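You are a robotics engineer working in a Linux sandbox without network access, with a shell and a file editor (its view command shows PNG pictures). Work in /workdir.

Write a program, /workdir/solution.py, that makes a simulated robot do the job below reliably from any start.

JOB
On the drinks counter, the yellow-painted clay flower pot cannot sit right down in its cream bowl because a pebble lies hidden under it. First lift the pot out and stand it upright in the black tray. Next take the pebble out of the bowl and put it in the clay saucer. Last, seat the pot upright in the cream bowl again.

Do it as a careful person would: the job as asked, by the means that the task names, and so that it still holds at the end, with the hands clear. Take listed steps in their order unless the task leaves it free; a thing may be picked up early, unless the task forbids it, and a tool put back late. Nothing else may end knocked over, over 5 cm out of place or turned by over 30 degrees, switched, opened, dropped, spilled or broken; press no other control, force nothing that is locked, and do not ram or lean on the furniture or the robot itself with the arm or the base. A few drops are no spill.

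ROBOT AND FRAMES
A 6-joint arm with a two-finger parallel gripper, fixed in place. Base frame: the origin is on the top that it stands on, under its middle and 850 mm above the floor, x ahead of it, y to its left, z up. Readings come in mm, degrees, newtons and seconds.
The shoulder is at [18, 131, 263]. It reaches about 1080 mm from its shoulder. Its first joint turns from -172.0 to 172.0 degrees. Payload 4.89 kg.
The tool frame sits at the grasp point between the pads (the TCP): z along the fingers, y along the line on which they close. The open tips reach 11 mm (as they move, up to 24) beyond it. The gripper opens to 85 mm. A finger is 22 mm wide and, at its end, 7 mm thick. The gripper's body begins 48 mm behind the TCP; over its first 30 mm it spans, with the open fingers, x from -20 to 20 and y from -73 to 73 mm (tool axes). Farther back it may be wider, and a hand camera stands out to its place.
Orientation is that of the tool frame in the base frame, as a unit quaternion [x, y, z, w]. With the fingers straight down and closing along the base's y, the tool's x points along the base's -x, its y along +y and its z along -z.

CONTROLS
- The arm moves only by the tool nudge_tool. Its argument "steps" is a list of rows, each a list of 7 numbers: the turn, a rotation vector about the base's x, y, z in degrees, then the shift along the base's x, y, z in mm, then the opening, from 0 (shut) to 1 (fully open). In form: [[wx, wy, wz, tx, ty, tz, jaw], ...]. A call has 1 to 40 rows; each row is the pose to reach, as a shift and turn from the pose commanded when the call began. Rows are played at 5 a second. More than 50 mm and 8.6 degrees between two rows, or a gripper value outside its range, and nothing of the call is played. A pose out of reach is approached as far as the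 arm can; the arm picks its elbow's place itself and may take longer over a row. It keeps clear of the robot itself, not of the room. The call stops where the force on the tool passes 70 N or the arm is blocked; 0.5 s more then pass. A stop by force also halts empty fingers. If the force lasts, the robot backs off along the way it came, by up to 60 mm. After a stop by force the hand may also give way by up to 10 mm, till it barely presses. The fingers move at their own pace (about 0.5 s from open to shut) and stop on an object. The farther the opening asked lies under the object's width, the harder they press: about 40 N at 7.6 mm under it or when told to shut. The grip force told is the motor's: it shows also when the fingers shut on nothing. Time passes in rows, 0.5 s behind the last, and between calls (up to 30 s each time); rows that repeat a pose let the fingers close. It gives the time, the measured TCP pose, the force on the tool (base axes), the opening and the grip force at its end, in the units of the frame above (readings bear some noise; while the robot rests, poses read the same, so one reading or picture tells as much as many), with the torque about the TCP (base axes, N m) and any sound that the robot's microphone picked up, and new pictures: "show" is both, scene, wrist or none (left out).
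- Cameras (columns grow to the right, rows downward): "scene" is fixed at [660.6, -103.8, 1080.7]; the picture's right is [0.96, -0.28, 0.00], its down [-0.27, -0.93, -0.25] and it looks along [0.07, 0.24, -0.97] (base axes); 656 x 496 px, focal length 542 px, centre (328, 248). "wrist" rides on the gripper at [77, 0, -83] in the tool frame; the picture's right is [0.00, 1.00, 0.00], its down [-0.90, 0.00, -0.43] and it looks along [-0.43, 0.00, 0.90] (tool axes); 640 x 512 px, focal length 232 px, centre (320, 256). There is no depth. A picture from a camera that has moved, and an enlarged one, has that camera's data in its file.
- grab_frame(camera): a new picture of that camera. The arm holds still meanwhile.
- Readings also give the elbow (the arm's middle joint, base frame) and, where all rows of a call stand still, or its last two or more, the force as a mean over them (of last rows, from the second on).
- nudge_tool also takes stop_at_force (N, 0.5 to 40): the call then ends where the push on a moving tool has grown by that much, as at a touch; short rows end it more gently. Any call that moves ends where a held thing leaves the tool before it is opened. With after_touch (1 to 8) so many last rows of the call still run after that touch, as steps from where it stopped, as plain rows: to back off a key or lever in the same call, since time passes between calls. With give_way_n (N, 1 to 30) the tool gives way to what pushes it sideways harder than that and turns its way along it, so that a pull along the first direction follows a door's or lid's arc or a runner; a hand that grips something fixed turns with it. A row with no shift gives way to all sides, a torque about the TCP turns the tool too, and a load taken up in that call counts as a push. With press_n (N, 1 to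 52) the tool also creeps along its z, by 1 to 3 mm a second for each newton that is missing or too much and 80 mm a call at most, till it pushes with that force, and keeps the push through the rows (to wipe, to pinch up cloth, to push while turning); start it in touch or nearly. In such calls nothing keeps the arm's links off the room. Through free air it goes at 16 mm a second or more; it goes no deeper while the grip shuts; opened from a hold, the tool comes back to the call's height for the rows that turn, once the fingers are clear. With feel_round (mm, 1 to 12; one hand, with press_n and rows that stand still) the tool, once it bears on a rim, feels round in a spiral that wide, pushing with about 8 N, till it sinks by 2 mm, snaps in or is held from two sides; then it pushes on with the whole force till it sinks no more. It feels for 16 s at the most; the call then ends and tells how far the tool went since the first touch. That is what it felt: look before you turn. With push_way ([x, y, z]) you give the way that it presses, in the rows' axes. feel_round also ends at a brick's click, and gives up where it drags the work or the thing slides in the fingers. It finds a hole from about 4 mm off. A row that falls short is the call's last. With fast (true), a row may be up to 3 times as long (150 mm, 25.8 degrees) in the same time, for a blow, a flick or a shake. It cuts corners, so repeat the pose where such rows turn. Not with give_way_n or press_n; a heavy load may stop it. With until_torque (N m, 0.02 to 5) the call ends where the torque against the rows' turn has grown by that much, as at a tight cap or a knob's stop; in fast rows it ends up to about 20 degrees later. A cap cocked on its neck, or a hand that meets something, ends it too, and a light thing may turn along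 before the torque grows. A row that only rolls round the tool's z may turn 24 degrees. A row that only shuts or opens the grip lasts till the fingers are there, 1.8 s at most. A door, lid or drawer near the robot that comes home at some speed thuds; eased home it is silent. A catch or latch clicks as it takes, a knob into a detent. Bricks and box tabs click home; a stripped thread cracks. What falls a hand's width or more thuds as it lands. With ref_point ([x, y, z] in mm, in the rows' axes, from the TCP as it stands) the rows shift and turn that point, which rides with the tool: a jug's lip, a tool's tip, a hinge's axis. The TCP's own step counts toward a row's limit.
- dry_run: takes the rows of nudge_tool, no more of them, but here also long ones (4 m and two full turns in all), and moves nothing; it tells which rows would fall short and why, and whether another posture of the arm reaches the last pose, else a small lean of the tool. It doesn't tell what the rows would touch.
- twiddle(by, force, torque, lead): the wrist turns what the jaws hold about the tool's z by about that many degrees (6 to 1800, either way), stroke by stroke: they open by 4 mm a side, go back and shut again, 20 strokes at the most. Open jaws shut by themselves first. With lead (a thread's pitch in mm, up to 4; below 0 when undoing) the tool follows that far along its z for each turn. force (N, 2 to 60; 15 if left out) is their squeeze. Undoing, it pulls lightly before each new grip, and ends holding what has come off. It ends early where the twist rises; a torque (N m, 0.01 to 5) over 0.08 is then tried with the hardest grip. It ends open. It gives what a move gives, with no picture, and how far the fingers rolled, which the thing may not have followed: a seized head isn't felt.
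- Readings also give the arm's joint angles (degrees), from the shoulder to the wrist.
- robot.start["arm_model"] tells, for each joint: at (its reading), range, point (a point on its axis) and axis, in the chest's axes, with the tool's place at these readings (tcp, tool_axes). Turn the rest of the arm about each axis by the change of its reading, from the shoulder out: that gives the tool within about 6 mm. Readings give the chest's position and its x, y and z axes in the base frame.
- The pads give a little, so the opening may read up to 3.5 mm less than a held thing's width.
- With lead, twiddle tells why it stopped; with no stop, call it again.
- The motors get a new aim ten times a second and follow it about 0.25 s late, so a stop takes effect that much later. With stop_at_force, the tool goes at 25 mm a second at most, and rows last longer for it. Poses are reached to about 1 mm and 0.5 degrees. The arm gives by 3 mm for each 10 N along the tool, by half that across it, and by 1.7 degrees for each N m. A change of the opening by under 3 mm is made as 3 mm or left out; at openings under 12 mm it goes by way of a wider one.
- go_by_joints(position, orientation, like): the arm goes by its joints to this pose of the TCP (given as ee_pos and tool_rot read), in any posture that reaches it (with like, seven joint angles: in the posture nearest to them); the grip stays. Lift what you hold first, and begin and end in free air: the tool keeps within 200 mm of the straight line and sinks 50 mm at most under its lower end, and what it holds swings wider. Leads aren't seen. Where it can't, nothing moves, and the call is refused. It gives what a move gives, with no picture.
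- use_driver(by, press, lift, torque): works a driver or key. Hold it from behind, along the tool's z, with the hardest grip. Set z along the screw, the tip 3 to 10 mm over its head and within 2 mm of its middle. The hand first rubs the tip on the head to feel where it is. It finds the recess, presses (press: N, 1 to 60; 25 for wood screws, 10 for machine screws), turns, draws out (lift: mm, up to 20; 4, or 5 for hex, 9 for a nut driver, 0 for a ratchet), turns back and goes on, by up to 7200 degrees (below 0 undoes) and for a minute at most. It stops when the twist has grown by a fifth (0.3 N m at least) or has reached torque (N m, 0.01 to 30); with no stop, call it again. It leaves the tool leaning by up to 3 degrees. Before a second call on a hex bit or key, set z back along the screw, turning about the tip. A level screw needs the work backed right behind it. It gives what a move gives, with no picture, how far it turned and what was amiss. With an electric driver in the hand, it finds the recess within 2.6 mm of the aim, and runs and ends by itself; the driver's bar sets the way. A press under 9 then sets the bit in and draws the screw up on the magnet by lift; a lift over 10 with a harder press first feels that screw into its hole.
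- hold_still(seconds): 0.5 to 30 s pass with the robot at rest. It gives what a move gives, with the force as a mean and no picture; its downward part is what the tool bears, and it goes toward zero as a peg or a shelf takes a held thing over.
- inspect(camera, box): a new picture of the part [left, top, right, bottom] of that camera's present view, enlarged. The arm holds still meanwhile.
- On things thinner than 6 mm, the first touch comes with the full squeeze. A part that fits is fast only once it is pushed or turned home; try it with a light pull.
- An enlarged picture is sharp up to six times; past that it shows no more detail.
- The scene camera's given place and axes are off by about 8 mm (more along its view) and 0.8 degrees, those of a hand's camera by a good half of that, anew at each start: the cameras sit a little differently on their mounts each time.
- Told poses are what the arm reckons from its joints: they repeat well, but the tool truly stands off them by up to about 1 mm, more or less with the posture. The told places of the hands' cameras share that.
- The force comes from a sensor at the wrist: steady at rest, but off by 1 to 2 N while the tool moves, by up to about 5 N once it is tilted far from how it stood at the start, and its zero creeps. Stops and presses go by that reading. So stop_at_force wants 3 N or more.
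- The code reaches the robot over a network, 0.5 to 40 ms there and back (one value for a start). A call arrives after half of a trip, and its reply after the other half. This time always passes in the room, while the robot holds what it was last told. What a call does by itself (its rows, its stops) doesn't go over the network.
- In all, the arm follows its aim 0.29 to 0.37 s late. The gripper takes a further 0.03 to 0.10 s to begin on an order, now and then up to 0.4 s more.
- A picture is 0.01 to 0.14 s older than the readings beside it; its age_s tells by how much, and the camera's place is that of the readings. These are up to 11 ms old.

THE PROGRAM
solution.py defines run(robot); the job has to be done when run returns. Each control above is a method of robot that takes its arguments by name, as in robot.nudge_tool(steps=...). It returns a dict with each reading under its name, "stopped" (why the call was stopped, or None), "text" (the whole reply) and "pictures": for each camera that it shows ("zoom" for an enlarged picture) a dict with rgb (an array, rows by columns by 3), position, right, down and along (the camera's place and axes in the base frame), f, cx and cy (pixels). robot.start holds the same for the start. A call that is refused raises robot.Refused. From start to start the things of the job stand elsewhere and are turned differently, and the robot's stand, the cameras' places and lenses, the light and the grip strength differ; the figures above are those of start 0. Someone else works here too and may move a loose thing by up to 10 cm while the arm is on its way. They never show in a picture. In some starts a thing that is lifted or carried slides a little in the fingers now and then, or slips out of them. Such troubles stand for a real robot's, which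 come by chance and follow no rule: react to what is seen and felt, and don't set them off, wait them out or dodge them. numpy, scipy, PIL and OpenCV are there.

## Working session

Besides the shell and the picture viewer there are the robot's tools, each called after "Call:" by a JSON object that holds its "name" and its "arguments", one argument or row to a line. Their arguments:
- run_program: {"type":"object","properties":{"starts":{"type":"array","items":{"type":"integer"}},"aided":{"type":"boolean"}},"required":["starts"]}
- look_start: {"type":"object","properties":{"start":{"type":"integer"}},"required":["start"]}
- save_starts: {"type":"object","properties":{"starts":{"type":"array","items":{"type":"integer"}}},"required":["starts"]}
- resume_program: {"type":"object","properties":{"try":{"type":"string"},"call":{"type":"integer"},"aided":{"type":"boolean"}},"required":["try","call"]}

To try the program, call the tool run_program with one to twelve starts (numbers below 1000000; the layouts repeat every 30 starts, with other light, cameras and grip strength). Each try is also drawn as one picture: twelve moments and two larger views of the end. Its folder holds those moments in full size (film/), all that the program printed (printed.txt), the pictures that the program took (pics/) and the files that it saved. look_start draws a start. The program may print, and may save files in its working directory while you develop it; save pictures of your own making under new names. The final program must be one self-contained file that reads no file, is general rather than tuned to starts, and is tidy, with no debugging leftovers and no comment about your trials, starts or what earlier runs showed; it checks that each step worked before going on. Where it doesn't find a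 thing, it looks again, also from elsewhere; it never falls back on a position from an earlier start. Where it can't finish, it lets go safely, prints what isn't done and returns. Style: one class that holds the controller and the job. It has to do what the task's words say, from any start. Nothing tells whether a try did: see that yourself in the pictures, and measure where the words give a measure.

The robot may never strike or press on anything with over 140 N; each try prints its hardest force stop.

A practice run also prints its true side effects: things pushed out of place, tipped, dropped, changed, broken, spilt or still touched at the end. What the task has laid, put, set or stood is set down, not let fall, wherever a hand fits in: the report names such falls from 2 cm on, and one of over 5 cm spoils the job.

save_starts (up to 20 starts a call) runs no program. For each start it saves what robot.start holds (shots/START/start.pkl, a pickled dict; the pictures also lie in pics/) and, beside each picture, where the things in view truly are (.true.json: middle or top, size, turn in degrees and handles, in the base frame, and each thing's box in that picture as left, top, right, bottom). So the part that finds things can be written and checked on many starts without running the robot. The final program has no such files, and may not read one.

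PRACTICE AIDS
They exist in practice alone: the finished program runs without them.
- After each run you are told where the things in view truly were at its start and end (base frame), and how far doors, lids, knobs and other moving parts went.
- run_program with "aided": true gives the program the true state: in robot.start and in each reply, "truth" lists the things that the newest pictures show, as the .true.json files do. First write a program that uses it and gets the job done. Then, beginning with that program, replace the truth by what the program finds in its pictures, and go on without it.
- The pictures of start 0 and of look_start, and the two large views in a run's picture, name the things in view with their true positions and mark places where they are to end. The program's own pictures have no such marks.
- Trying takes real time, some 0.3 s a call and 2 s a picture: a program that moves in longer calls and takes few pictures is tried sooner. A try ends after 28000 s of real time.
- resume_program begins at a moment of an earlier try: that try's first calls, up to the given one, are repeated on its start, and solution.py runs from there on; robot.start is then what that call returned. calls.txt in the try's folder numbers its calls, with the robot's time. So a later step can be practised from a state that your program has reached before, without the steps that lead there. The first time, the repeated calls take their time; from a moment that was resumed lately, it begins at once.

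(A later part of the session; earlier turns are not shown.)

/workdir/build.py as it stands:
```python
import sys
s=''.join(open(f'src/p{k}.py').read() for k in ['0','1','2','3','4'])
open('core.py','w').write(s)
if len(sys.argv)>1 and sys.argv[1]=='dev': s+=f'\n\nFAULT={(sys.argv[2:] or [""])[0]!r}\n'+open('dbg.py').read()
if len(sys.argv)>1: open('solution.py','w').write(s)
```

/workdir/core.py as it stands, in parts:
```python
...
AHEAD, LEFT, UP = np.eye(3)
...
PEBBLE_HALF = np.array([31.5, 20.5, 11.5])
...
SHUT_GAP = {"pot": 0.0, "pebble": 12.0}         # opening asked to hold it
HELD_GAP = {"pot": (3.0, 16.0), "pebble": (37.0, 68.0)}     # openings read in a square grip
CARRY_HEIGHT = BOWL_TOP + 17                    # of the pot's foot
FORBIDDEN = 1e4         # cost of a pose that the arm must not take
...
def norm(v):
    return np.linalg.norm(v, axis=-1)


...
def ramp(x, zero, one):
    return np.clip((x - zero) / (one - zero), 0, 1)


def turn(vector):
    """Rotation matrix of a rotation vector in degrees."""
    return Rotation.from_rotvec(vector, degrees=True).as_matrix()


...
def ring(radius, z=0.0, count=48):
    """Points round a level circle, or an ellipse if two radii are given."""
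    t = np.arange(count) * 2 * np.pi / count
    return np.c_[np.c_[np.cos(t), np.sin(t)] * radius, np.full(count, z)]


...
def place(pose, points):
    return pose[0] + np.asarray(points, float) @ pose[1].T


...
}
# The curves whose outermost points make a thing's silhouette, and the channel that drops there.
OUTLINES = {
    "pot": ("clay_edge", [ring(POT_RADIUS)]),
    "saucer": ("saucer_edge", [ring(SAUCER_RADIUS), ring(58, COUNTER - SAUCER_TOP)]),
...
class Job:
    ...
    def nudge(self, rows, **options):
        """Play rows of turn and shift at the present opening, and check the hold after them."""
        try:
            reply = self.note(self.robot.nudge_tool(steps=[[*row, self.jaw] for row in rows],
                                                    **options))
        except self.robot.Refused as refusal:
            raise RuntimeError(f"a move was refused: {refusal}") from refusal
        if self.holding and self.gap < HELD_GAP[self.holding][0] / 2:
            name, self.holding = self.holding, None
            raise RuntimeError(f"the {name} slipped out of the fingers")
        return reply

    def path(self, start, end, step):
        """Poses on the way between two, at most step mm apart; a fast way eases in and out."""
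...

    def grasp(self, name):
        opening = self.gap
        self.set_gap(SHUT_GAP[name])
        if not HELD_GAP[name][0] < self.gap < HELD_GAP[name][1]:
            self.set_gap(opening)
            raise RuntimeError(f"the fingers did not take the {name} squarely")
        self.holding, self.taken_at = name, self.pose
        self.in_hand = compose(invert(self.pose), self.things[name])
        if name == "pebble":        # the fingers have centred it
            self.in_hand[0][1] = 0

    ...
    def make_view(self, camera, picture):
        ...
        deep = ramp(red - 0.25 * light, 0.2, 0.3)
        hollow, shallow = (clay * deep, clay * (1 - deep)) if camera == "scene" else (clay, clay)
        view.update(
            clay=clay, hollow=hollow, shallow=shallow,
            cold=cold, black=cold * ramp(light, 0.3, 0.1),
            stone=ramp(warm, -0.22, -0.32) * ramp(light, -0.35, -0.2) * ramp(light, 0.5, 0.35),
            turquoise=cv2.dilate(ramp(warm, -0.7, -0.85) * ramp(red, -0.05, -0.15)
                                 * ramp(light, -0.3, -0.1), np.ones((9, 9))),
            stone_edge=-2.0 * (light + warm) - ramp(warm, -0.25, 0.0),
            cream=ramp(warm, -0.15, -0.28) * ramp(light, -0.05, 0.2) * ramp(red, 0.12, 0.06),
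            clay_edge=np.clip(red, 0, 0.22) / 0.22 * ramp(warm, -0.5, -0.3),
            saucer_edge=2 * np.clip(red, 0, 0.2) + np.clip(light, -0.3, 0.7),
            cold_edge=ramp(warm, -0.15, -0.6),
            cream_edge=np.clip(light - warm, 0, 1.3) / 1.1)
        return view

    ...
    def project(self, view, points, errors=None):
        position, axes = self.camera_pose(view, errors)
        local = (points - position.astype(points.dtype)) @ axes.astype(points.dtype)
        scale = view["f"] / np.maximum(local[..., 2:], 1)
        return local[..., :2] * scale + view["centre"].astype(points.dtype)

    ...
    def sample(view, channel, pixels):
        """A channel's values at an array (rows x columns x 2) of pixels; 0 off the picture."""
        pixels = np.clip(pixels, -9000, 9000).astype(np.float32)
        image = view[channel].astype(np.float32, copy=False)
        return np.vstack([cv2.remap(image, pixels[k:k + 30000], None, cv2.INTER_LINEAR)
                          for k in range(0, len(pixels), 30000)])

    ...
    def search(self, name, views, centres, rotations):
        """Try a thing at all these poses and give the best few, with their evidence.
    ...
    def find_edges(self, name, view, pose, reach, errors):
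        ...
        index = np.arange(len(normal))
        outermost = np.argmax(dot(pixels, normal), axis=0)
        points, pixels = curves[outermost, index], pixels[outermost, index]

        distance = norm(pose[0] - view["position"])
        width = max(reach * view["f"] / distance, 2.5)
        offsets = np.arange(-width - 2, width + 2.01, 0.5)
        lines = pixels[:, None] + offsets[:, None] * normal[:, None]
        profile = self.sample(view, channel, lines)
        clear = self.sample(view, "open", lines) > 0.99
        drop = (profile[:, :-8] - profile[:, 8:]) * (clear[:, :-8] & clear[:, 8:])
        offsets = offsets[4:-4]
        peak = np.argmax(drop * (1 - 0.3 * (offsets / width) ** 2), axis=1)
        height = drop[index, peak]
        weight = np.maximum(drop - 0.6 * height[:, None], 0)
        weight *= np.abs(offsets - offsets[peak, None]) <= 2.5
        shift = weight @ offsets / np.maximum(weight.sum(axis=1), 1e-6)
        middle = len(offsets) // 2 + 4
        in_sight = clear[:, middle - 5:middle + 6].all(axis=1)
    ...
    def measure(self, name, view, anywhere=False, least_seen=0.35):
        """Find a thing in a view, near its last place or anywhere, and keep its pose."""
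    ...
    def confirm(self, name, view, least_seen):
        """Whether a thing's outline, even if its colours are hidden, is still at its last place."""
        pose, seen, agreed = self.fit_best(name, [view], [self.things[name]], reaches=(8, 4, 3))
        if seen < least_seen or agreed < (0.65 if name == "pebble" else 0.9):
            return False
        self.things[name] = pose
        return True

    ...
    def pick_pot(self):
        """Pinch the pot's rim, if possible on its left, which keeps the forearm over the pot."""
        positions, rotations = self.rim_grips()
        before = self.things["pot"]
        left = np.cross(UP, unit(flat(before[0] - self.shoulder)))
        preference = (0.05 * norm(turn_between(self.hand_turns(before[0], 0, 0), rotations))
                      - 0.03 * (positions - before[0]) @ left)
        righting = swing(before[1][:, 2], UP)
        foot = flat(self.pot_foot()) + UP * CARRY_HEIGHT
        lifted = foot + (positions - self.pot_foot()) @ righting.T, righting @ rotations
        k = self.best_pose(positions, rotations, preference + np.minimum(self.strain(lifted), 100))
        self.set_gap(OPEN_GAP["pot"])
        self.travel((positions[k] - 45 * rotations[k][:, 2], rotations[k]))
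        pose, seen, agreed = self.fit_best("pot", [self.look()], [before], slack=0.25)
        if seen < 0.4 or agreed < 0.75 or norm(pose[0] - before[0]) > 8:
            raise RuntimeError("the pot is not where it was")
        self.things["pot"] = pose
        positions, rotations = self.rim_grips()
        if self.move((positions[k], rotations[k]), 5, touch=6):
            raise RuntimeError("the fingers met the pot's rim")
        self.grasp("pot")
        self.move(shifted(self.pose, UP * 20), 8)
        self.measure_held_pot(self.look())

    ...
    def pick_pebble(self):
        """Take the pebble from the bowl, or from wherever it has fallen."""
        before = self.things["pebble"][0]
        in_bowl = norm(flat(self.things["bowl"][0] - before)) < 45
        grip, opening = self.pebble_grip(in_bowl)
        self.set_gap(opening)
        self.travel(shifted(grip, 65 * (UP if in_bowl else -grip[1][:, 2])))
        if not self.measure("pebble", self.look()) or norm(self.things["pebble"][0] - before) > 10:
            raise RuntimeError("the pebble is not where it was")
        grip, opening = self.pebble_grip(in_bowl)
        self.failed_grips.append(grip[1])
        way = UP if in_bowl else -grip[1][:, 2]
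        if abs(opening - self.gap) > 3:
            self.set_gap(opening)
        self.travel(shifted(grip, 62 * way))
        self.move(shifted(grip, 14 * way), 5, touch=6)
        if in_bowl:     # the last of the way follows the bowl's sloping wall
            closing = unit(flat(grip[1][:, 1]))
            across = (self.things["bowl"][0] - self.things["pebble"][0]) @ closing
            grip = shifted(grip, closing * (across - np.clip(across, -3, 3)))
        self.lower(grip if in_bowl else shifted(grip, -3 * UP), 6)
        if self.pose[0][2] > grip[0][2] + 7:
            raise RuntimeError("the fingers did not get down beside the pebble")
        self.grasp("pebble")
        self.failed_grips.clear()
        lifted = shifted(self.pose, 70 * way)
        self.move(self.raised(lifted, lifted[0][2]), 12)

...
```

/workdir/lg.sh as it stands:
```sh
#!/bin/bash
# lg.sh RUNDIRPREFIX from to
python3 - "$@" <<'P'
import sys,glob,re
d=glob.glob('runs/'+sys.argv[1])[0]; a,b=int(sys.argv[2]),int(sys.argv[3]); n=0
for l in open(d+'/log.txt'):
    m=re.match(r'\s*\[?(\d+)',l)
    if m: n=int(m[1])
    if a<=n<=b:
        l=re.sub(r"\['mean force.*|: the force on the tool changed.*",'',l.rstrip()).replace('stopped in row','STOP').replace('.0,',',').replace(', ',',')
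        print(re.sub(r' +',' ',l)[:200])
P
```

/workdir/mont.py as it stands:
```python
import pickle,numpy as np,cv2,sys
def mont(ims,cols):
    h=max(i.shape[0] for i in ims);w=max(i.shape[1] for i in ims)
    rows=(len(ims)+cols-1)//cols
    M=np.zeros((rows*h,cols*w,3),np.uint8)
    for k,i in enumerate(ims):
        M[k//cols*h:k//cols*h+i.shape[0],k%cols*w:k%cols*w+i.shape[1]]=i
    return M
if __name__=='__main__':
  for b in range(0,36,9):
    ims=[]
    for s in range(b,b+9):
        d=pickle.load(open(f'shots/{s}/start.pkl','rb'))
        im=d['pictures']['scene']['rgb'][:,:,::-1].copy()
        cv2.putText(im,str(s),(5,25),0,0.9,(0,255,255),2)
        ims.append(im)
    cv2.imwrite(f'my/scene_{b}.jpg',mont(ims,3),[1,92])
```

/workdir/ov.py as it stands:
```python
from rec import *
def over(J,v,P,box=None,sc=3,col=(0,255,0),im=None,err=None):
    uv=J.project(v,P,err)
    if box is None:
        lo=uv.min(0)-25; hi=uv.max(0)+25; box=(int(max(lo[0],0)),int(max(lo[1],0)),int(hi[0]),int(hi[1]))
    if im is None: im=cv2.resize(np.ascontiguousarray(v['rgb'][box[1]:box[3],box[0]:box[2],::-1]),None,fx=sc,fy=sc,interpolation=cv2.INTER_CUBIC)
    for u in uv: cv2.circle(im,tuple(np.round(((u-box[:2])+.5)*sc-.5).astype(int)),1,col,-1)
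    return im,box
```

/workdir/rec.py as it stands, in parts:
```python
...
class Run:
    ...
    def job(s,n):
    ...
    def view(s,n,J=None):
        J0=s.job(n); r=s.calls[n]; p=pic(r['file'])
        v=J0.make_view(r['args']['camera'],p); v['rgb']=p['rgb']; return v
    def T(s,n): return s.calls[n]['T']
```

Call:
{"name": "run_program", "arguments": {
  "starts": [59,69,74,56,50,42],
  "aided": true
}}

```text
start 59: the program ran to its end; ended at 209 s after 121 calls; force stops 0; side effects: none; picture: runs/019_start59/film.png
truly, at the start (base frame, mm): painted flower pot middle [851.0, 125.0, 107.0], turned -89.0 degrees; soil block tray middle [499.0, 18.0, 43.0], turned -67.0 degrees; painted pebble middle [871.0, 127.0, 46.0], turned -89.0 degrees; large clay saucer middle [1098.0, -79.0, 43.0], turned -168.0 degrees; snack bowl middle [870.0, 126.0, 61.0], turned -90.0 degrees; kettle lid middle [804.0, -211.0, 245.0], turned to -0.0 degrees (shut 0.0, open 82.0); kettle middle [776.0, -210.0, 144.0], turned 180.0 degrees; patio heater dial middle [695.0, -445.0, 425.0], turned to -0.0 degrees (shut 0.0, open 140.0); kettle switch middle [752.0, -114.0, 68.0], turned to 0.0 degrees (shut 0.0, open 14.0); kettle base middle [808.0, -210.0, 42.0], turned 180.0 degrees; festoon dimmer dial middle [805.0, -445.0, 425.0], turned to -0.0 degrees (shut 0.0, open 140.0)
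truly, at the end (base frame, mm): painted flower pot middle [869.0, 125.0, 88.0], turned -104.0 degrees; soil block tray middle [499.0, 18.0, 43.0], turned -67.0 degrees; painted pebble middle [1084.0, -79.0, 49.0], turned -38.0 degrees; large clay saucer middle [1098.0, -79.0, 43.0], turned -168.0 degrees; snack bowl middle [870.0, 126.0, 61.0], turned -90.0 degrees; popcorn maker switch middle [1114.0, -204.0, 163.0], turned to -0.0 degrees (shut 0.0, open 44.0); kettle lid middle [804.0, -211.0, 245.0], turned to -0.0 degrees (shut 0.0, open 82.0); kettle middle [776.0, -210.0, 144.0], turned 180.0 degrees; kettle switch middle [752.0, -114.0, 68.0], turned to 0.0 degrees (shut 0.0, open 14.0); kettle base middle [808.0, -210.0, 42.0], turned 180.0 degrees
truly, parts that move: kettle lid turns from 0 (shut) to 82 (open) degrees: -0 at the start, -0 to -0 on the way, -0 at the end; patio heater dial turns from 0 (shut) to 140 (open) degrees: -0 at the start, -0 to -0 on the way, -0 at the end; kettle switch turns from 0 (shut) to 14 (open) degrees: 0 at the start, 0 to 0 on the way, 0 at the end; festoon dimmer dial turns from 0 (shut) to 140 (open) degrees: -0 at the start, -0 to -0 on the way, -0 at the end; popcorn maker switch turns from 0 (shut) to 44 (open) degrees: -0 at the start, -0 to -0 on the way, -0 at the end; drink mats drawer slides from 0 (shut) to 330 (open) mm: 0 at the start, 0 to 0 on the way, 0 at the end; spoons drawer slides from 0 (shut) to 330 (open) mm: 0 at the start, 0 to 0 on the way, 0 at the end
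Setback: the pebble slipped out of the fingers
Setback: fake slip
Done: the pebble lies in the saucer and the pot sits upright in the bowl.

start 69: the program ran to its end; ended at 213 s after 130 calls; force stops 0; side effects: bench pebble tipped; bench pebble was dropped, not set down; painted pebble was let fall 7 cm into its place; picture: runs/019_start69/film.png
truly, at the start (base frame, mm): painted flower pot middle [851.0, 95.0, 107.0], turned -89.0 degrees; soil block tray middle [507.0, 156.0, 43.0], turned -166.0 degrees; large clay saucer middle [1051.0, 48.0, 41.0], turned -99.0 degrees; snack bowl middle [870.0, 96.0, 61.0], turned -90.0 degrees; kettle lid middle [805.0, -161.0, 245.0], turned to -0.0 degrees (shut 0.0, open 82.0); patio heater dial middle [695.0, -395.0, 425.0], turned to -0.0 degrees (shut 0.0, open 140.0); kettle middle [777.0, -160.0, 144.0], turned -180.0 degrees; kettle switch middle [753.0, -63.0, 68.0], turned to 0.0 degrees (shut 0.0, open 14.0); festoon dimmer dial middle [805.0, -395.0, 425.0], turned to -0.0 degrees (shut 0.0, open 140.0); kettle base middle [808.0, -160.0, 42.0], turned 180.0 degrees
truly, at the end (base frame, mm): painted flower pot middle [507.0, 157.0, 87.0], turned -94.0 degrees; soil block tray middle [507.0, 156.0, 43.0], turned -166.0 degrees; painted pebble middle [977.0, 80.0, 43.0], turned -91.0 degrees; large clay saucer middle [1053.0, 48.0, 41.0], turned -100.0 degrees; snack bowl middle [868.0, 96.0, 61.0], turned -91.0 degrees; kettle lid middle [805.0, -161.0, 245.0], turned to -0.0 degrees (shut 0.0, open 82.0); popcorn maker switch middle [1114.0, -154.0, 163.0], turned to -0.0 degrees (shut 0.0, open 44.0); kettle switch middle [753.0, -63.0, 68.0], turned to 0.0 degrees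 (shut 0.0, open 14.0); kettle middle [777.0, -160.0, 144.0], turned -180.0 degrees; kettle base middle [808.0, -160.0, 42.0], turned 180.0 degrees
truly, parts that move: kettle lid turns from 0 (shut) to 82 (open) degrees: -0 at the start, -0 to -0 on the way, -0 at the end; patio heater dial turns from 0 (shut) to 140 (open) degrees: -0 at the start, -0 to -0 on the way, -0 at the end; kettle switch turns from 0 (shut) to 14 (open) degrees: 0 at the start, 0 to 0 on the way, 0 at the end; festoon dimmer dial turns from 0 (shut) to 140 (open) degrees: -0 at the start, -0 to -0 on the way, -0 at the end; popcorn maker switch turns from 0 (shut) to 44 (open) degrees: -0 at the start, -0 to -0 on the way, -0 at the end
Setback: fake slip
Setback: the pebble is not where it was
Setback: the pebble is not where it was
Setback: the pebble is not where it was
Setback: the pebble is not where it was
Setback: the pebble is not where it was
Setback: the pebble is not where it was
Setback: the pebble is not where it was
Setback: the pebble is not where it was
Setback: the pebble is not where it was
Not done: put the pebble in the saucer; seat the pot in the bowl; see that the pebble is still in the saucer

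start 74: the program ran to its end; ended at 380 s after 186 calls; force stops 0; side effects: bench pebble tipped; picture: runs/019_start74/film.png
truly, at the start (base frame, mm): painted flower pot middle [621.0, -512.0, 107.0], turned -134.0 degrees; soil block tray middle [272.0, -348.0, 43.0], turned 175.0 degrees; large clay saucer middle [859.0, -677.0, 41.0], turned -110.0 degrees; snack bowl middle [635.0, -525.0, 61.0], turned -135.0 degrees; festoon dimmer dial middle [255.0, -813.0, 425.0], turned to -0.0 degrees (shut 0.0, open 140.0); kettle lid middle [420.0, -647.0, 245.0], turned to -0.0 degrees (shut 0.0, open 82.0); kettle middle [401.0, -627.0, 144.0], turned 135.0 degrees
truly, at the end (base frame, mm): painted flower pot middle [272.0, -345.0, 87.0], turned -137.0 degrees; soil block tray middle [272.0, -348.0, 43.0], turned 175.0 degrees; painted pebble middle [711.0, -677.0, 41.0], turned -140.0 degrees; large clay saucer middle [859.0, -677.0, 41.0], turned -110.0 degrees; snack bowl middle [634.0, -524.0, 61.0], turned -136.0 degrees; popcorn maker switch middle [644.0, -861.0, 163.0], turned to -0.0 degrees (shut 0.0, open 44.0); kettle lid middle [420.0, -647.0, 245.0], turned to -0.0 degrees (shut 0.0, open 82.0); kettle middle [401.0, -627.0, 144.0], turned 135.0 degrees; kettle switch middle [452.0, -542.0, 68.0], turned to 0.0 degrees (shut 0.0, open 14.0); kettle base middle [423.0, -649.0, 42.0], turned 135.0 degrees
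truly, parts that move: festoon dimmer dial turns from 0 (shut) to 140 (open) degrees: -0 at the start, -0 to -0 on the way, -0 at the end; kettle lid turns from 0 (shut) to 82 (open) degrees: -0 at the start, -0 to -0 on the way, -0 at the end; kettle switch turns from 0 (shut) to 14 (open) degrees: 0 at the start, 0 to 0 on the way, 0 at the end; popcorn maker switch turns from 0 (shut) to 44 (open) degrees: -0 at the start, -0 to -0 on the way, -0 at the end; spoons drawer slides from 0 (shut) to 330 (open) mm: 0 at the start, 0 to 0 on the way, 0 at the end
Setback: fake slip
Setback: the fingers did not take the pebble squarely
Setback: the pebble is not where it was
Setback: the fingers did not take the pebble squarely
Setback: the fingers did not take the pebble squarely
Setback: the fingers did not take the pebble squarely
Setback: the fingers did not take the pebble squarely
Setback: the fingers did not take the pebble squarely
Setback: the pebble cannot be measured
Setback: the fingers did not take the pebble squarely
Not done: put the pebble in the saucer; seat the pot in the bowl; see that the pebble is still in the saucer

start 56: the program ran to its end; ended at 471 s after 228 calls; force stops 0; side effects: bench pebble tipped; bench pebble was dropped, not set down; painted pebble was let fall 8 cm into its place; picture: runs/019_start56/film.png
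truly, at the start (base frame, mm): painted flower pot middle [933.0, 79.0, 107.0], turned -89.0 degrees; soil block tray middle [624.0, 116.0, 43.0], turned -12.0 degrees; large clay saucer middle [1080.0, -92.0, 41.0], turned 161.0 degrees; snack bowl middle [952.0, 80.0, 61.0], turned -90.0 degrees; kettle switch middle [752.0, -114.0, 68.0], turned to 0.0 degrees (shut 0.0, open 14.0); kettle lid middle [804.0, -211.0, 245.0], turned to -0.0 degrees (shut 0.0, open 82.0)
truly, at the end (base frame, mm): painted flower pot middle [623.0, 118.0, 87.0], turned -94.0 degrees; soil block tray middle [624.0, 116.0, 43.0], turned -12.0 degrees; painted pebble middle [1017.0, -26.0, 41.0], turned -122.0 degrees; large clay saucer middle [1083.0, -94.0, 41.0], turned 161.0 degrees; snack bowl middle [950.0, 79.0, 61.0], turned -91.0 degrees; kettle lid middle [804.0, -211.0, 245.0], turned to -0.0 degrees (shut 0.0, open 82.0); popcorn maker switch middle [1114.0, -204.0, 163.0], turned to -0.0 degrees (shut 0.0, open 44.0); kettle middle [776.0, -210.0, 144.0], turned 180.0 degrees; kettle switch middle [752.0, -114.0, 68.0], turned to 0.0 degrees (shut 0.0, open 14.0); kettle base middle [808.0, -210.0, 42.0], turned 180.0 degrees; festoon dimmer dial middle [805.0, -445.0, 425.0], turned to -0.0 degrees (shut 0.0, open 140.0)
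truly, parts that move: kettle switch turns from 0 (shut) to 14 (open) degrees: 0 at the start, 0 to 0 on the way, 0 at the end; kettle lid turns from 0 (shut) to 82 (open) degrees: -0 at the start, -0 to -0 on the way, -0 at the end; popcorn maker switch turns from 0 (shut) to 44 (open) degrees: -0 at the start, -0 to -0 on the way, -0 at the end; drink mats drawer slides from 0 (shut) to 330 (open) mm: 0 at the start, 0 to 0 on the way, 0 at the end; festoon dimmer dial turns from 0 (shut) to 140 (open) degrees: -0 at the start, -0 to -0 on the way, -0 at the end
Setback: fake slip
Setback: the pebble is not where it was
Setback: the pebble is not where it was
Setback: the pebble cannot be measured
Setback: the pebble cannot be measured
Setback: the pebble cannot be measured
Setback: the pebble cannot be measured
Setback: the pebble cannot be measured
Setback: the pebble is not where it was
Setback: the pebble cannot be measured
Not done: put the pebble in the saucer; seat the pot in the bowl; see that the pebble is still in the saucer

start 50: the program ran to its end; ended at 185 s after 106 calls; force stops 0; side effects: none; picture: runs/019_start50/film.png
truly, at the start (base frame, mm): painted flower pot middle [765.0, 79.0, 107.0], turned -89.0 degrees; soil block tray middle [524.0, 102.0, 43.0], turned 133.0 degrees; large clay saucer middle [1031.0, -87.0, 41.0], turned -60.0 degrees; snack bowl middle [784.0, 80.0, 61.0], turned -90.0 degrees; kettle lid middle [804.0, -211.0, 245.0], turned to -0.0 degrees (shut 0.0, open 82.0); kettle switch middle [752.0, -114.0, 68.0], turned to 0.0 degrees (shut 0.0, open 14.0); kettle middle [776.0, -210.0, 144.0], turned 180.0 degrees
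truly, at the end (base frame, mm): painted flower pot middle [783.0, 78.0, 88.0], turned -95.0 degrees; soil block tray middle [524.0, 102.0, 43.0], turned 133.0 degrees; painted pebble middle [1037.0, -98.0, 48.0], turned -57.0 degrees; large clay saucer middle [1031.0, -87.0, 41.0], turned -60.0 degrees; snack bowl middle [782.0, 79.0, 61.0], turned -92.0 degrees; popcorn maker switch middle [1114.0, -204.0, 163.0], turned to -0.0 degrees (shut 0.0, open 44.0); kettle lid middle [804.0, -211.0, 245.0], turned to -0.0 degrees (shut 0.0, open 82.0); kettle middle [776.0, -210.0, 144.0], turned 180.0 degrees; kettle switch middle [752.0, -114.0, 68.0], turned to 0.0 degrees (shut 0.0, open 14.0); kettle base middle [808.0, -210.0, 42.0], turned 180.0 degrees
truly, parts that move: kettle lid turns from 0 (shut) to 82 (open) degrees: -0 at the start, -0 to -0 on the way, -0 at the end; kettle switch turns from 0 (shut) to 14 (open) degrees: 0 at the start, 0 to 0 on the way, 0 at the end; drink mats drawer slides from 0 (shut) to 330 (open) mm: 0 at the start, 0 to 0 on the way, 0 at the end; popcorn maker switch turns from 0 (shut) to 44 (open) degrees: -0 at the start, -0 to -0 on the way, -0 at the end; spoons drawer slides from 0 (shut) to 330 (open) mm: 0 at the start, 0 to 0 on the way, 0 at the end
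Setback: fake slip
Done: the pebble lies in the saucer and the pot sits upright in the bowl.

start 42: the program ran to its end; ended at 196 s after 113 calls; force stops 0; side effects: none; picture: runs/019_start42/film.png
truly, at the start (base frame, mm): painted flower pot middle [659.0, -547.0, 107.0], turned -134.0 degrees; soil block tray middle [453.0, -335.0, 43.0], turned -162.0 degrees; large clay saucer middle [876.0, -642.0, 41.0], turned 53.0 degrees; snack bowl middle [673.0, -560.0, 61.0], turned -135.0 degrees
truly, at the end (base frame, mm): painted flower pot middle [672.0, -558.0, 88.0], turned -145.0 degrees; soil block tray middle [453.0, -335.0, 43.0], turned -162.0 degrees; painted pebble middle [876.0, -646.0, 48.0], turned -57.0 degrees; large clay saucer middle [876.0, -642.0, 41.0], turned 53.0 degrees; snack bowl middle [672.0, -558.0, 61.0], turned -136.0 degrees; popcorn maker switch middle [573.0, -861.0, 163.0], turned to -0.0 degrees (shut 0.0, open 44.0); spoons drawer middle [768.0, -717.0, -93.0], slid to 0.0 (shut 0.0, open 330.0)
truly, parts that move: kettle lid turns from 0 (shut) to 82 (open) degrees: -0 at the start, -0 to -0 on the way, -0 at the end; kettle switch turns from 0 (shut) to 14 (open) degrees: 0 at the start, 0 to 0 on the way, 0 at the end; popcorn maker switch turns from 0 (shut) to 44 (open) degrees: -0 at the start, -0 to -0 on the way, -0 at the end; spoons drawer slides from 0 (shut) to 330 (open) mm: 0 at the start, 0 to 0 on the way, 0 at the end; drink mats drawer slides from 0 (shut) to 330 (open) mm: 0 at the start, 0 to 0 on the way, 0 at the end
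Setback: the pebble slipped out of the fingers
Setback: the pebble is not where it was
Done: the pebble lies in the saucer and the pot sits upright in the bowl.
```

```bash
cd /workdir; ./lg.sh 019_start69 54 78 | cut -c1-170; echo; ./lg.sh 019_start74 56 82 | cut -c1-170; echo;  ./lg.sh 019_start56 56 80 | grep -v "^[0-9]" | cut -c1-170
```

```text
54 act>drop>set_gap 96.2 [954,72.3,134.1] F [0.4,-0.3,0.3] gap 60.1 0.0 q [25,-93] 
 FAKE DROP pebble
!! Setback: fake slip
55 back_off>set_gap 97.6 [954,72.3,134.1] F [0.2,-0.1,0.3] gap 60.1 0.1 q [25,-93] 
56 back_off 99.9 [954.6,75.9,204.3] F [1.1,-0.5,-0.5] gap 60.1 0.1 q [13,-93]
57 pebble_in_saucer>examine 101.8 [941.8,105.2,214.2] F [1.1,-0.6,-0.5] gap 60.1 0.1 q [29,-109]
 [58] measure pebble w True [976.2 81. 45.6] yaw 82 ERR [-0.8 1. 2.6] tilt 147 yaw -91.0 s1.00a0.46 s1.00a0.31 s1.00a0.27 s1.00a0.81
59 pebble_in_saucer>examine 103.2 [964.8,110.6,178.1] F [0.3,-0.6,0.3] gap 60.1 0.1 q [19,-110]
 [60] measure pebble w True [975.9 81.2 45.6] yaw -98 ERR [-1.1 1.2 2.6] tilt 147 yaw -91.0 s1.00a0.40 s1.00a0.29 s1.00a0.79 s1.00a0.85
 [60] measure bowl w True [867.2 96.2 90.3] ERR [-0.8 0.2] tilt 0 yaw -91.0 ev0.76,0.10,0.09 s0.73a1.00
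 [60] measure saucer w True [1052.4 47.8 49.9] ERR [-0.6 -0.2] tilt 0 yaw -100.0 ev1.02,0.12 s0.90a1.00
61 pick_pebble>set_gap 105.4 [964.8,110.5,177.8] F [0.1,-0.3,0.4] gap 74.0 0.0 q [19,-110] 
62 pick_pebble 108.1 [970.2,100.3,119.1] F [-0.5,-0.1,-0.5] gap 74.0 0.0 q [24,-152]
 [63] measure pebble w False [975.9 81.2 45.6] yaw -98 ERR [-1.1 1.2 2.6] tilt 147 yaw -91.0 s0.00a0.00 s0.00a0.00 s0.25a0.58 s1.00a0.60
!! Setback: the pebble is not where it was
64 back_off>set_gap 110.0 [970.3,100.4,119.0] F [-0.2,-0.5,-0.2] gap 74.0 0.0 q [24,-152] 
65 back_off 112.3 [967.7,106.7,188.1] F [0.2,-0.1,-0.5] gap 74.0 0.1 q [18,-152]
66 pebble_in_saucer>examine 115.0 [963.3,115.9,139.2] F [0.7,-0.5,0.1] gap 74.0 0.0 q [23,-109]
 [67] measure pebble w True [976.3 81.5 45.7] yaw -96 ERR [-0.7 1.5 2.7] tilt 147 yaw -91.0 s0.27a0.00 s0.38a0.00 s0.25a0.00 s1.00a0.81
 [67] measure bowl w True [867.6 96.8 90.5] ERR [-0.4 0.8] tilt 0 yaw -91.0 ev0.73,0.10,0.10 s0.75a1.00
 [67] measure saucer w True [1052.6 48.3 49.8] ERR [-0.4 0.3] tilt 0 yaw -100.0 ev1.00,0.12,0.10 s0.90a1.00
68 pick_pebble>set_gap 117.0 [963.3,116,139.1] F [0.8,-0.4,0.2] gap 74.0 0.0 q [23,-109] 
69 pick_pebble 119.8 [969.5,99.8,139.0] F [-0.1,-0.6,0.3] gap 74.0 0.1 q [24,-155]
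70 pick_pebble 120.6 [969.2,99.3,119.1] F [0.3,-0.9,0.1] gap 74.0 0.1 q [26,-155]
 [71] measure pebble w False [976.3 81.5 45.7] yaw -96 ERR [-0.7 1.5 2.7] tilt 147 yaw -91.0 s0.15a0.00 s0.19a0.11 s0.35a0.47 s1.00a0.60
!! Setback: the pebble is not where it was
72 back_off>set_gap 122.4 [968.8,99.5,118.6] F [0.5,-0.7,-0.1] gap 74.0 0.1 q [26,-154] 
73 back_off 124.7 [966.9,106,187.4] F [0.1,-0.5,-0.4] gap 74.0 0.0 q [19,-154]
74 pebble_in_saucer>examine 127.4 [963.4,116.4,139.4] F [0.5,-1,-0.3] gap 74.0 0.0 q [24,-109]
 [75] measure pebble w True [976.3 81.4 45.7] yaw -95 ERR [-0.7 1.4 2.7] tilt 147 yaw -91.0 s0.25a0.00 s0.29a0.00 s0.29a0.00 s1.00a0.79
 [75] measure bowl w True [867.4 96.6 90.5] ERR [-0.6 0.6] tilt 0 yaw -91.0 ev0.79,0.10,0.10 s0.75a1.00
 [75] measure saucer w True [1052.6 48.2 49.8] ERR [-0.4 0.2] tilt 0 yaw -100.0 ev0.96,0.12,0.08 s0.90a1.00
76 pick_pebble>set_gap 129.3 [963.5,116.1,139.3] F [0.7,-1.2,-0.5] gap 74.0 0.1 q [23,-109] 
77 pick_pebble 132.0 [969.1,99.1,139.3] F [0.4,-0.3,0.8] gap 74.0 0.0 q [25,-155]
78 pick_pebble 132.9 [969,100.3,119.2] F [0.5,-0.6,-0.4] gap 74.0 0.0 q [26,-155]

56 pebble_in_saucer>examine 100.4 [736.7,-560,215.3] F [0.5,0,-0.1] gap 60.0 0.0 q [28,-94]
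 [57] measure pebble w False [ 712.4 -587.8 121.7] yaw 44 ERR [-6.6 88.2 80.7] tilt 154 yaw 179.0 s0.38a0.56 s0.38a0.61 s0.21a0.60 s1.00a0.19
 [58] measure pebble s False [ 712.4 -587.8 121.7] yaw 44 ERR [-6.6 88.2 80.7] tilt 154 yaw 179.0 s0.92a0.25 s0.81a0.28 s0.83a0.30 s0.00a0.00
59 pebble_in_saucer>examine>find 105.5 [680.6,-559,328.8] F [-0.5,-0.2,0.4] gap 60.0 0.0 q [32,-10]
 [60] measure pebble w True [ 716.5 -675.6 45.6] yaw -2 ERR [-2.5 0.4 4.6] tilt 154 yaw 179.0 ev0.86,0.39,0.30 s1.00a1.00
61 pebble_in_saucer>examine 110.8 [727.3,-640.3,138.6] F [0.6,0.6,0.8] gap 60.0 0.1 q [22,-125]
 [62] measure pebble w True [ 718.7 -674.9 45.6] yaw -8 ERR [-0.3 1.1 4.6] tilt 154 yaw 179.0 s1.00a0.29 s1.00a0.38 s1.00a0.31 s1.00a0.69
 [62] measure bowl w False [ 633.1 -523.2 90.6] ERR [-0.9 0.8] tilt 0 yaw -136.0 ev0.26,0.10 s0.29a1.00 s0.27a0.00 s0.29a1.00
 [62] measure saucer w True [ 855.8 -675.6 50.1] ERR [-3.2 1.4] tilt 0 yaw -110.0 ev0.87,0.12,0.10 s0.67a1.00
63 pick_pebble>set_gap 113.0 [727.2,-640.2,138.6] F [0.4,0.4,0.6] gap 54.0 0.0 q [22,-124] 
64 pick_pebble 116.7 [728.5,-654.8,122.1] F [0.4,1.1,0.4] gap 54.0 0.0 q [12,-42]
 [65] measure pebble w True [ 717.2 -675.5 45.6] yaw -0 ERR [-1.8 0.5 4.6] tilt 154 yaw 179.0 ev0.82,0.38,0.38 s1.00a0.98
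66 pick_pebble 118.1 [724.2,-654.9,118.4] F [-0.3,1.2,0.2] gap 54.0 0.0 q [23,-51]
67 pick_pebble 120.7 [719.9,-666.6,72.3] F [0.2,0.7,0.8] gap 54.0 0.0 q [22,-52]
68 pick_pebble>lower 123.7 [718.8,-670.6,58.3] F [1.1,1.5,3.7] gap 54.0 0.2 q [22,-51]
69 pick_pebble>grasp>set_gap 125.3 [719.4,-670.6,59.0] F [0.1,1,5.3] gap 31.6 23.4 q [22,-51] 
70 pick_pebble>grasp>set_gap 127.3 [719.4,-670.6,59.0] F [0.3,1,0.5] gap 54.4 0.1 q [22,-51] 
!! Setback: the fingers did not take the pebble squarely
71 back_off>set_gap 128.7 [719.4,-670.6,59.0] F [0.1,1.1,0.2] gap 54.4 0.1 q [22,-51] 
72 back_off 130.9 [721.6,-663.2,125.3] F [0.4,1.2,-0.2] gap 54.4 0.0 q [20,-51]
73 pebble_in_saucer>examine 134.4 [726.9,-640,138.9] F [0.1,0.5,0.3] gap 54.4 0.0 q [22,-125]
 [74] measure pebble w True [ 718.1 -673.8 45.7] yaw -5 ERR [-0.9 0.2 4.7] tilt 154 yaw 180.0 s0.21a0.50 s0.48a0.17 s0.19a0.22 s1.00a0.75
 [74] measure bowl w False [ 633.1 -523.2 90.6] ERR [-0.9 0.8] tilt 0 yaw -136.0 ev0.28,0.08 s0.31a1.00 s0.21a0.00 s0.31a1.00
 [74] measure saucer w True [ 856.3 -676.5 50.1] ERR [-2.7 0.5] tilt 0 yaw -110.0 ev0.91,0.12,0.10 s0.69a1.00
75 pick_pebble>set_gap 136.5 [726.8,-639.9,138.7] F [-0.2,0.7,0.4] gap 54.4 0.0 q [22,-125] 
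76 pick_pebble 141.2 [726.6,-646.3,130.1] F [0,0.6,0.1] gap 54.4 0.1 q [20,7]
77 pick_pebble 145.8 [727.5,-653.2,121.6] F [1,0.9,0.1] gap 54.4 0.0 q [18,135]
 [78] measure pebble w False [ 718.1 -673.8 45.7] yaw -5 ERR [-0.9 0.2 4.7] tilt 154 yaw 180.0 s0.27a0.08 s0.38a0.11 s0.33a0.25 s1.00a0.56
!! Setback: the pebble is not where it was
79 back_off>set_gap 147.6 [727.5,-653.3,122.0] F [1.2,0.8,0.1] gap 54.4 0.0 q [18,135] 
80 back_off 149.8 [731.1,-644.9,190.4] F [-0.1,0.6,0.3] gap 54.4 0.0 q [9,135]
81 pebble_in_saucer>examine 150.8 [727.6,-642,190.6] F [0.8,0.2,0.3] gap 54.4 0.0 q [15,135]
82 pebble_in_saucer>examine 155.4 [728,-640.6,164.8] F [0.4,0.8,1.0] gap 54.4 0.1 q [19,4]

 [60] measure pebble w True [1017.9 -27.7 45.6] yaw -127 ERR [ 0.9 -1.7 4.6] tilt 154 yaw -122.0 s1.00a0.71 s1.00a0.56 s1.00a0.40 s1.00a0.77
 [62] measure pebble w False [1017.9 -27.7 45.6] yaw -127 ERR [ 0.9 -1.7 4.6] tilt 154 yaw -122.0 s0.19a0.00 s0.12a0.00 s0.10a0.00 s1.00a0.60
 [63] measure pebble s False [1017.9 -27.7 45.6] yaw -127 ERR [ 0.9 -1.7 4.6] tilt 154 yaw -122.0 s1.00a0.00 s1.00a0.00 s1.00a0.15 s0.46a0.95
 [65] measure pebble w True [1017.2 -29.7 45.6] yaw 57 ERR [ 0.2 -3.7 4.6] tilt 154 yaw -122.0 ev0.99,0.56,0.48 s1.00a1.00
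 [67] measure pebble w True [1018.5 -28.6 45.9] yaw 60 ERR [ 1.5 -2.6 4.9] tilt 154 yaw -122.0 s0.29a0.00 s0.17a0.00 s0.10a0.00 s1.00a0.71
 [67] measure bowl w False [950.7 79. 90.6] ERR [0.7 0. ] tilt 0 yaw -91.0 s0.21a1.00 s0.10a0.00 s0.08a0.00 s0.21a1.00
 [67] measure saucer w True [1082.4 -94.1 49.7] ERR [-0.6 -0.1] tilt 0 yaw 161.0 ev0.84 s0.69a1.00
 [70] measure pebble w False [1018.5 -28.6 45.9] yaw 60 ERR [ 1.5 -2.6 4.9] tilt 154 yaw -122.0 s0.25a0.00 s0.29a0.00 s0.33a0.00 s1.00a0.52
!! Setback: the pebble is not where it was
 [74] measure pebble w False [1018.5 -28.6 45.9] yaw 60 ERR [ 1.5 -2.6 4.9] tilt 154 yaw -122.0 s0.27a0.77 s0.08a0.00 s0.12a0.00 s1.00a0.58
 [75] measure pebble s False [1018.5 -28.6 45.9] yaw 60 ERR [ 1.5 -2.6 4.9] tilt 154 yaw -122.0 s1.00a0.06 s1.00a0.00 s1.00a0.00 s0.42a1.00
 [77] measure pebble w True [1017.2 -29.7 45.6] yaw 56 ERR [ 0.2 -3.7 4.6] tilt 154 yaw -122.0 ev0.99,0.48,0.44 s1.00a1.00
 [79] measure pebble w False [1017.2 -29.7 45.6] yaw 56 ERR [ 0.2 -3.7 4.6] tilt 154 yaw -122.0 s0.48a0.39 s0.40a0.00 s0.56a0.26 s1.00a0.54
 [80] measure pebble s False [1017.2 -29.7 45.6] yaw 56 ERR [ 0.2 -3.7 4.6] tilt 154 yaw -122.0 s1.00a0.12 s1.00a0.00 s1.00a0.00 s0.40a1.00
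```

```bash
cd /workdir; python3 - <<'E'
import glob,re
for d in sorted(glob.glob('runs/0*')):
    try: L=open(d+'/log.txt').read().split('\n')
    except: continue
    for i,l in enumerate(L):
        if l.startswith('!!') and ('slipped' in l or 'fake slip' in l):
            prev=[x for x in L[max(0,i-3):i] if re.match(r'\d',x)]
            nx=[x for x in L[i:] if 'measure pebble' in x and 'tilt' in x][:1]
            if 'DROP pot' in L[i-1]: continue
            m=re.search(r'STOP \d+|stopped in row \d+',prev[-1]) if prev else None
            print(d[5:],'fake' if 'fake' in l else 'REAL',prev[-1].split()[1] if prev else '',m and m.group(0),re.search(r'tilt \d+',nx[0]).group(0) if nx else '',end=' | ')
E
cat > t22.py <<'E'
from ov import *
ims=[]
for run,ns in (('019_start69',(58,60,63)),('019_start74',(60,62,65)),('019_start56',(62,65,70)),('019_start42',())):
    R=Run(run)
    if not ns: ns=[n for n,c in R.calls.items() if c['name']=='grab_frame' and c['who'].startswith('pick_pebble')][:3]
    for n in ns:
        J=R.job(n+1); v=R.view(n); t=R.T(n)['pebble']
        P=place((np.array(t['centre']),turn(UP*t['yaw'])),ring(PEBBLE_HALF[:2],0,24))
        uv=J.project(v,P); c=uv.mean(0); h=int(np.ptp(uv,axis=0).max()*.85); box=(int(c[0]-h),int(c[1]-h),int(c[0]+h),int(c[1]+h))
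        im,_=over(J,v,P,box,sc=4,col=(0,255,0))
        ch=np.clip(v['stone_edge'][box[1]:box[3],box[0]:box[2]]*80+128,0,255).astype(np.uint8)
        ims.append(np.vstack([cv2.resize(im,(200,200)),cv2.resize(cv2.cvtColor(ch,cv2.COLOR_GRAY2BGR),(200,200))]))
while len(ims)%6: ims.append(ims[0]*0)
cv2.imwrite('my/flip.png',np.vstack([np.hstack(ims[k:k+6]) for k in range(0,len(ims),6)]))
E
python3 t22.py
```

```text
009_start0 REAL pick_pebble stopped in row 7 tilt 0 | 009_start2 REAL pick_pebble stopped in row 8 tilt 0 | 010_start0 REAL pick_pebble stopped in row 6 tilt 0 | 010_start11 REAL pick_pebble stopped in row 6 tilt 0 | 010_start11 REAL pick_pebble stopped in row 7 tilt 0 | 010_start11 REAL pick_pebble stopped in row 8 tilt 0 | 010_start15 REAL pick_pebble stopped in row 6 tilt 0 | 012_start54 REAL pick_pebble stopped in row 7 tilt 0 | 013_start58 REAL pick_pebble stopped in row 9 tilt 0 | 013_start58 fake act>drop>set_gap None tilt 0 | 013_start59 fake act>drop>set_gap None tilt 0 | 013_start65 fake act>drop>set_gap None tilt 154 | 013_start69 REAL pick_pebble stopped in row 9 tilt 0 | 013_start69 fake act>drop>set_gap None tilt 0 | 015_start59 fake act>drop>set_gap None tilt 148 | 015_start60 fake act>drop>set_gap None tilt 154 | 015_start62 fake act>drop>set_gap None tilt 154 | 015_start67 fake act>drop>set_gap None tilt 0 | 015_start69 fake act>drop>set_gap None tilt 163 | 015_start74 fake act>drop>set_gap None tilt 0 | 017_start87 REAL pick_pebble stopped in row 9 tilt 0 | 019_start42 REAL act stopped in row 6 tilt 0 | 019_start50 fake act>drop>set_gap None tilt 0 | 019_start56 fake act>drop>set_gap None tilt 154 | 019_start59 REAL pick_pebble stopped in row 8 tilt 0 | 019_start59 fake act>drop>set_gap None tilt 0 | 019_start69 fake act>drop>set_gap None tilt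 147 | 019_start74 fake act>drop>set_gap None tilt 154 | 
```

View /workdir/my/flip.png

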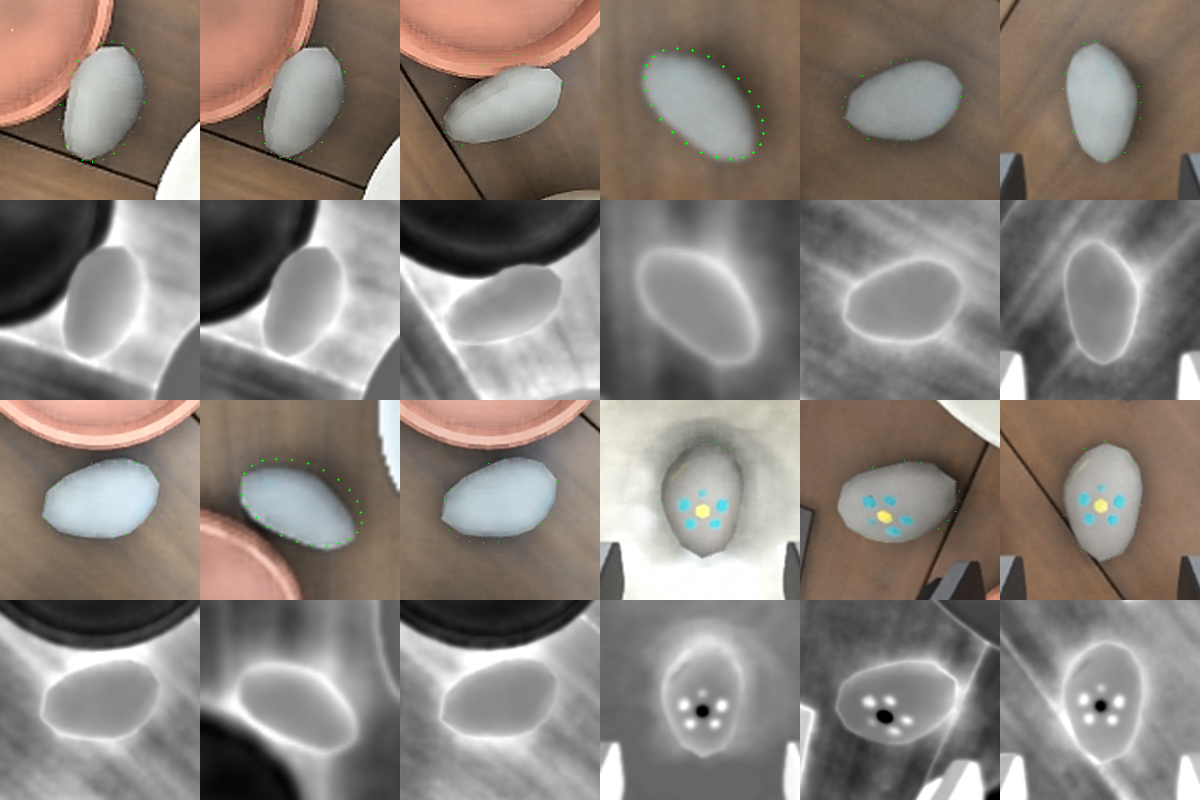

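```bash
cd /workdir; nproc; cat > t23.py <<'E'
from rec import *
import sys,re,collections
from multiprocessing import Pool
def work(d):
    R=Run(os.path.basename(d)); out=[]; seen=collections.Counter()
    for l in open(d+'/log.txt'):
        m=re.match(r'\s*\[(\d+)\] measure pebble w',l)
        if not m: continue
        n=int(m[1]); c=R.calls[n]; T=R.T(n)
        if 'file' not in c or 'pebble' not in T: continue
        t=T['pebble']; p=np.array(t['centre'])
        J=R.job(n); v=R.view(n)
        if 'pebble' not in J.things or norm(J.things['pebble'][0][:2]-p[:2])>120: continue
        if J.sample(v,'open',J.project(v,place((p,np.eye(3)),ring(25)))[None]).mean()<.85: continue
        kind='bowl' if norm(p[:2]-T['bowl']['centre'][:2])<45 else 'saucer' if norm(p[:2]-T['saucer']['centre'][:2])<45 else 'wood'
        if t['tilt']>60: kind+='F'
        seen[kind]+=1
        if seen[kind]>5: continue
        ag=[]; old=J.fit_best
        def fb(*a,**k): r=old(*a,**k); ag.append(r[2]); return r
        J.fit_best=fb
        ok=J.measure('pebble',v); e=J.things['pebble'][0][:2]-p[:2]
        Rm=J.things['pebble'][1]; dy=(np.degrees(np.arctan2(Rm[1,0],Rm[0,0]))-t['yaw']+90)%180-90
        out.append((kind,ok,norm(e),abs(dy),ag[-1] if ag else 0,d[5:],n))
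    return out
if __name__=='__main__':
    ds=[d for r in ('010','013','015','017','018','019') for d in sorted(glob.glob(f'runs/{r}*'))]
    with Pool(4) as P: res=sum(P.map(work,ds),[])
    for kind in sorted({r[0] for r in res}):
        a=[r for r in res if r[0]==kind]; g=[r for r in a if r[1]]; A=np.array([r[2:5] for r in g])
        print(kind,len(g),'/',len(a),'err',np.percentile(A[:,0],[50,90,100]),'yaw',np.percentile(A[:,1],[50,90,100]),'agree',np.round(100*np.percentile(A[:,2],[0,10,50])),[(r[5],r[6],round(r[4],2)) for r in a if not r[1]][:5], [(r[5],r[6],round(r[2])) for r in g if r[2]>7][:5])
E
export OMP_NUM_THREADS=1 OPENBLAS_NUM_THREADS=1; time python3 t23.py
python3 - <<'E'
def sub(k,*pairs):
    s=open(f'src/p{k}.py').read()
    for a,b in pairs:
        assert s.count(a)==1,(k,a,s.count(a))
        s=s.replace(a,b)
    open(f'src/p{k}.py','w').write(s)
sub(2,('''            stone_edge=-2.0 * (light + warm) - ramp(warm, -0.25, 0.0),
''','''            stone_edge=np.dstack([-2.0 * (light + warm) - ramp(warm, -0.25, 0.0),
                                  -4.0 * np.maximum(warm, -0.6)]),
'''),
('''        profile = self.sample(view, channel, lines)
''','''        profile = np.atleast_3d(self.sample(view, channel, lines))
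'''),
('''        drop = (profile[:, :-8] - profile[:, 8:]) * (clear''','''        drop = (profile[:, :-8] - profile[:, 8:]).max(axis=2) * (clear'''))
E
python3 build.py; python3 t23.py
```

```text
2
bowl 127 / 127 err [3.  4.1 5.6] yaw [0.8 1.9 8.6] agree [85. 90. 94.] [] []
saucer 70 / 70 err [1.6 2.7 3.4] yaw [0.6 1.4 2. ] agree [100. 100. 100.] [] []
saucerF 4 / 4 err [2.1 3.  3.2] yaw [1.  1.8 2.1] agree [100. 100. 100.] [] []
wood 36 / 36 err [ 2.5  5.2 11.9] yaw [1.9 4.7 7.6] agree [73. 80. 93.] [] [('015_start67', 62, 12)]
woodF 29 / 34 err [1.9 4.  5.2] yaw [ 4.5  9.1 16.1] agree [69. 71. 94.] [('019_start56', 62, np.float64(0.6)), ('019_start56', 70, np.float64(0.52)), ('019_start69', 63, np.float64(0.6)), ('019_start69', 71, np.float64(0.6)), ('019_start74', 57, np.float64(0.19))] []
bowl 127 / 127 err [3.  4.1 5.6] yaw [0.8 2.  9. ] agree [85. 90. 94.] [] []
saucer 70 / 70 err [1.5 2.4 3. ] yaw [0.4 1.  1.8] agree [100. 100. 100.] [] []
saucerF 4 / 4 err [2.  3.  3.2] yaw [0.9 1.6 1.8] agree [100. 100. 100.] [] []
wood 36 / 36 err [ 1.6  2.8 11. ] yaw [0.9 3.8 4.4] agree [ 96.  97. 100.] [] [('015_start67', 62, 11)]
woodF 34 / 34 err [1.5 2.9 3.3] yaw [1.6 5.7 9.5] agree [85. 92. 98.] [] []
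real	0m30.562s
user	0m54.800s
sys	0m1.166s
```

```bash
cd /workdir; python3 - <<'E'
def sub(k,*pairs):
    s=open(f'src/p{k}.py').read()
    for a,b in pairs:
        assert s.count(a)==1,(k,a,s.count(a))
        s=s.replace(a,b)
    open(f'src/p{k}.py','w').write(s)
sub(0,('''HELD_GAP = {"pot": (3.0, 16.0), "pebble": (37.0, 68.0)}     # openings read in a square grip
''',''),
('''# The curves whose outermost points make a thing's silhouette, and the channel that drops there.
''','''# The curves whose outermost points make a thing's silhouette, and the channel that drops there
# (of a channel with several layers, any layer).
'''))
sub(1,('''self.gap < HELD_GAP[self.holding][0] / 2:''','''self.gap < SHUT_GAP[self.holding] + 1.5:'''),
('''    def grasp(self, name):
        opening = self.gap
''','''    def grasp(self, name, least, most):
        """Shut the fingers on a thing; in a good grip their gap is between least and most."""
        opening = self.gap
'''),
('''        if not HELD_GAP[name][0] < self.gap < HELD_GAP[name][1]:''','''        if not least < self.gap < most:'''))
sub(2,('''(0.65 if name == "pebble" else 0.9)''','''(0.75 if name == "pebble" else 0.9)'''))
sub(4,('''self.grasp("pot")''','''self.grasp("pot", 3, 16)'''),
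('''        self.grasp("pebble")
''','''        # A pebble that lies on its back rolls between the pads; that will do as a last resort.
        self.grasp("pebble", 37 if len(self.failed_grips) < 3 else 21, 68)
'''))
E
grep -n HELD_GAP src/*.py dbg.py; grep -h "held thing left" runs/0*/log.txt | sed -E 's/.*gap ([0-9.]+) .*/\1/' | sort -n | tr '\n' ' '; python3 build.py dev B
```

```text
9.2 11.5 11.5 11.5 11.6 11.8 11.8 12.0 12.0 12.0 12.0 12.0 12.0 12.3 12.3 
```

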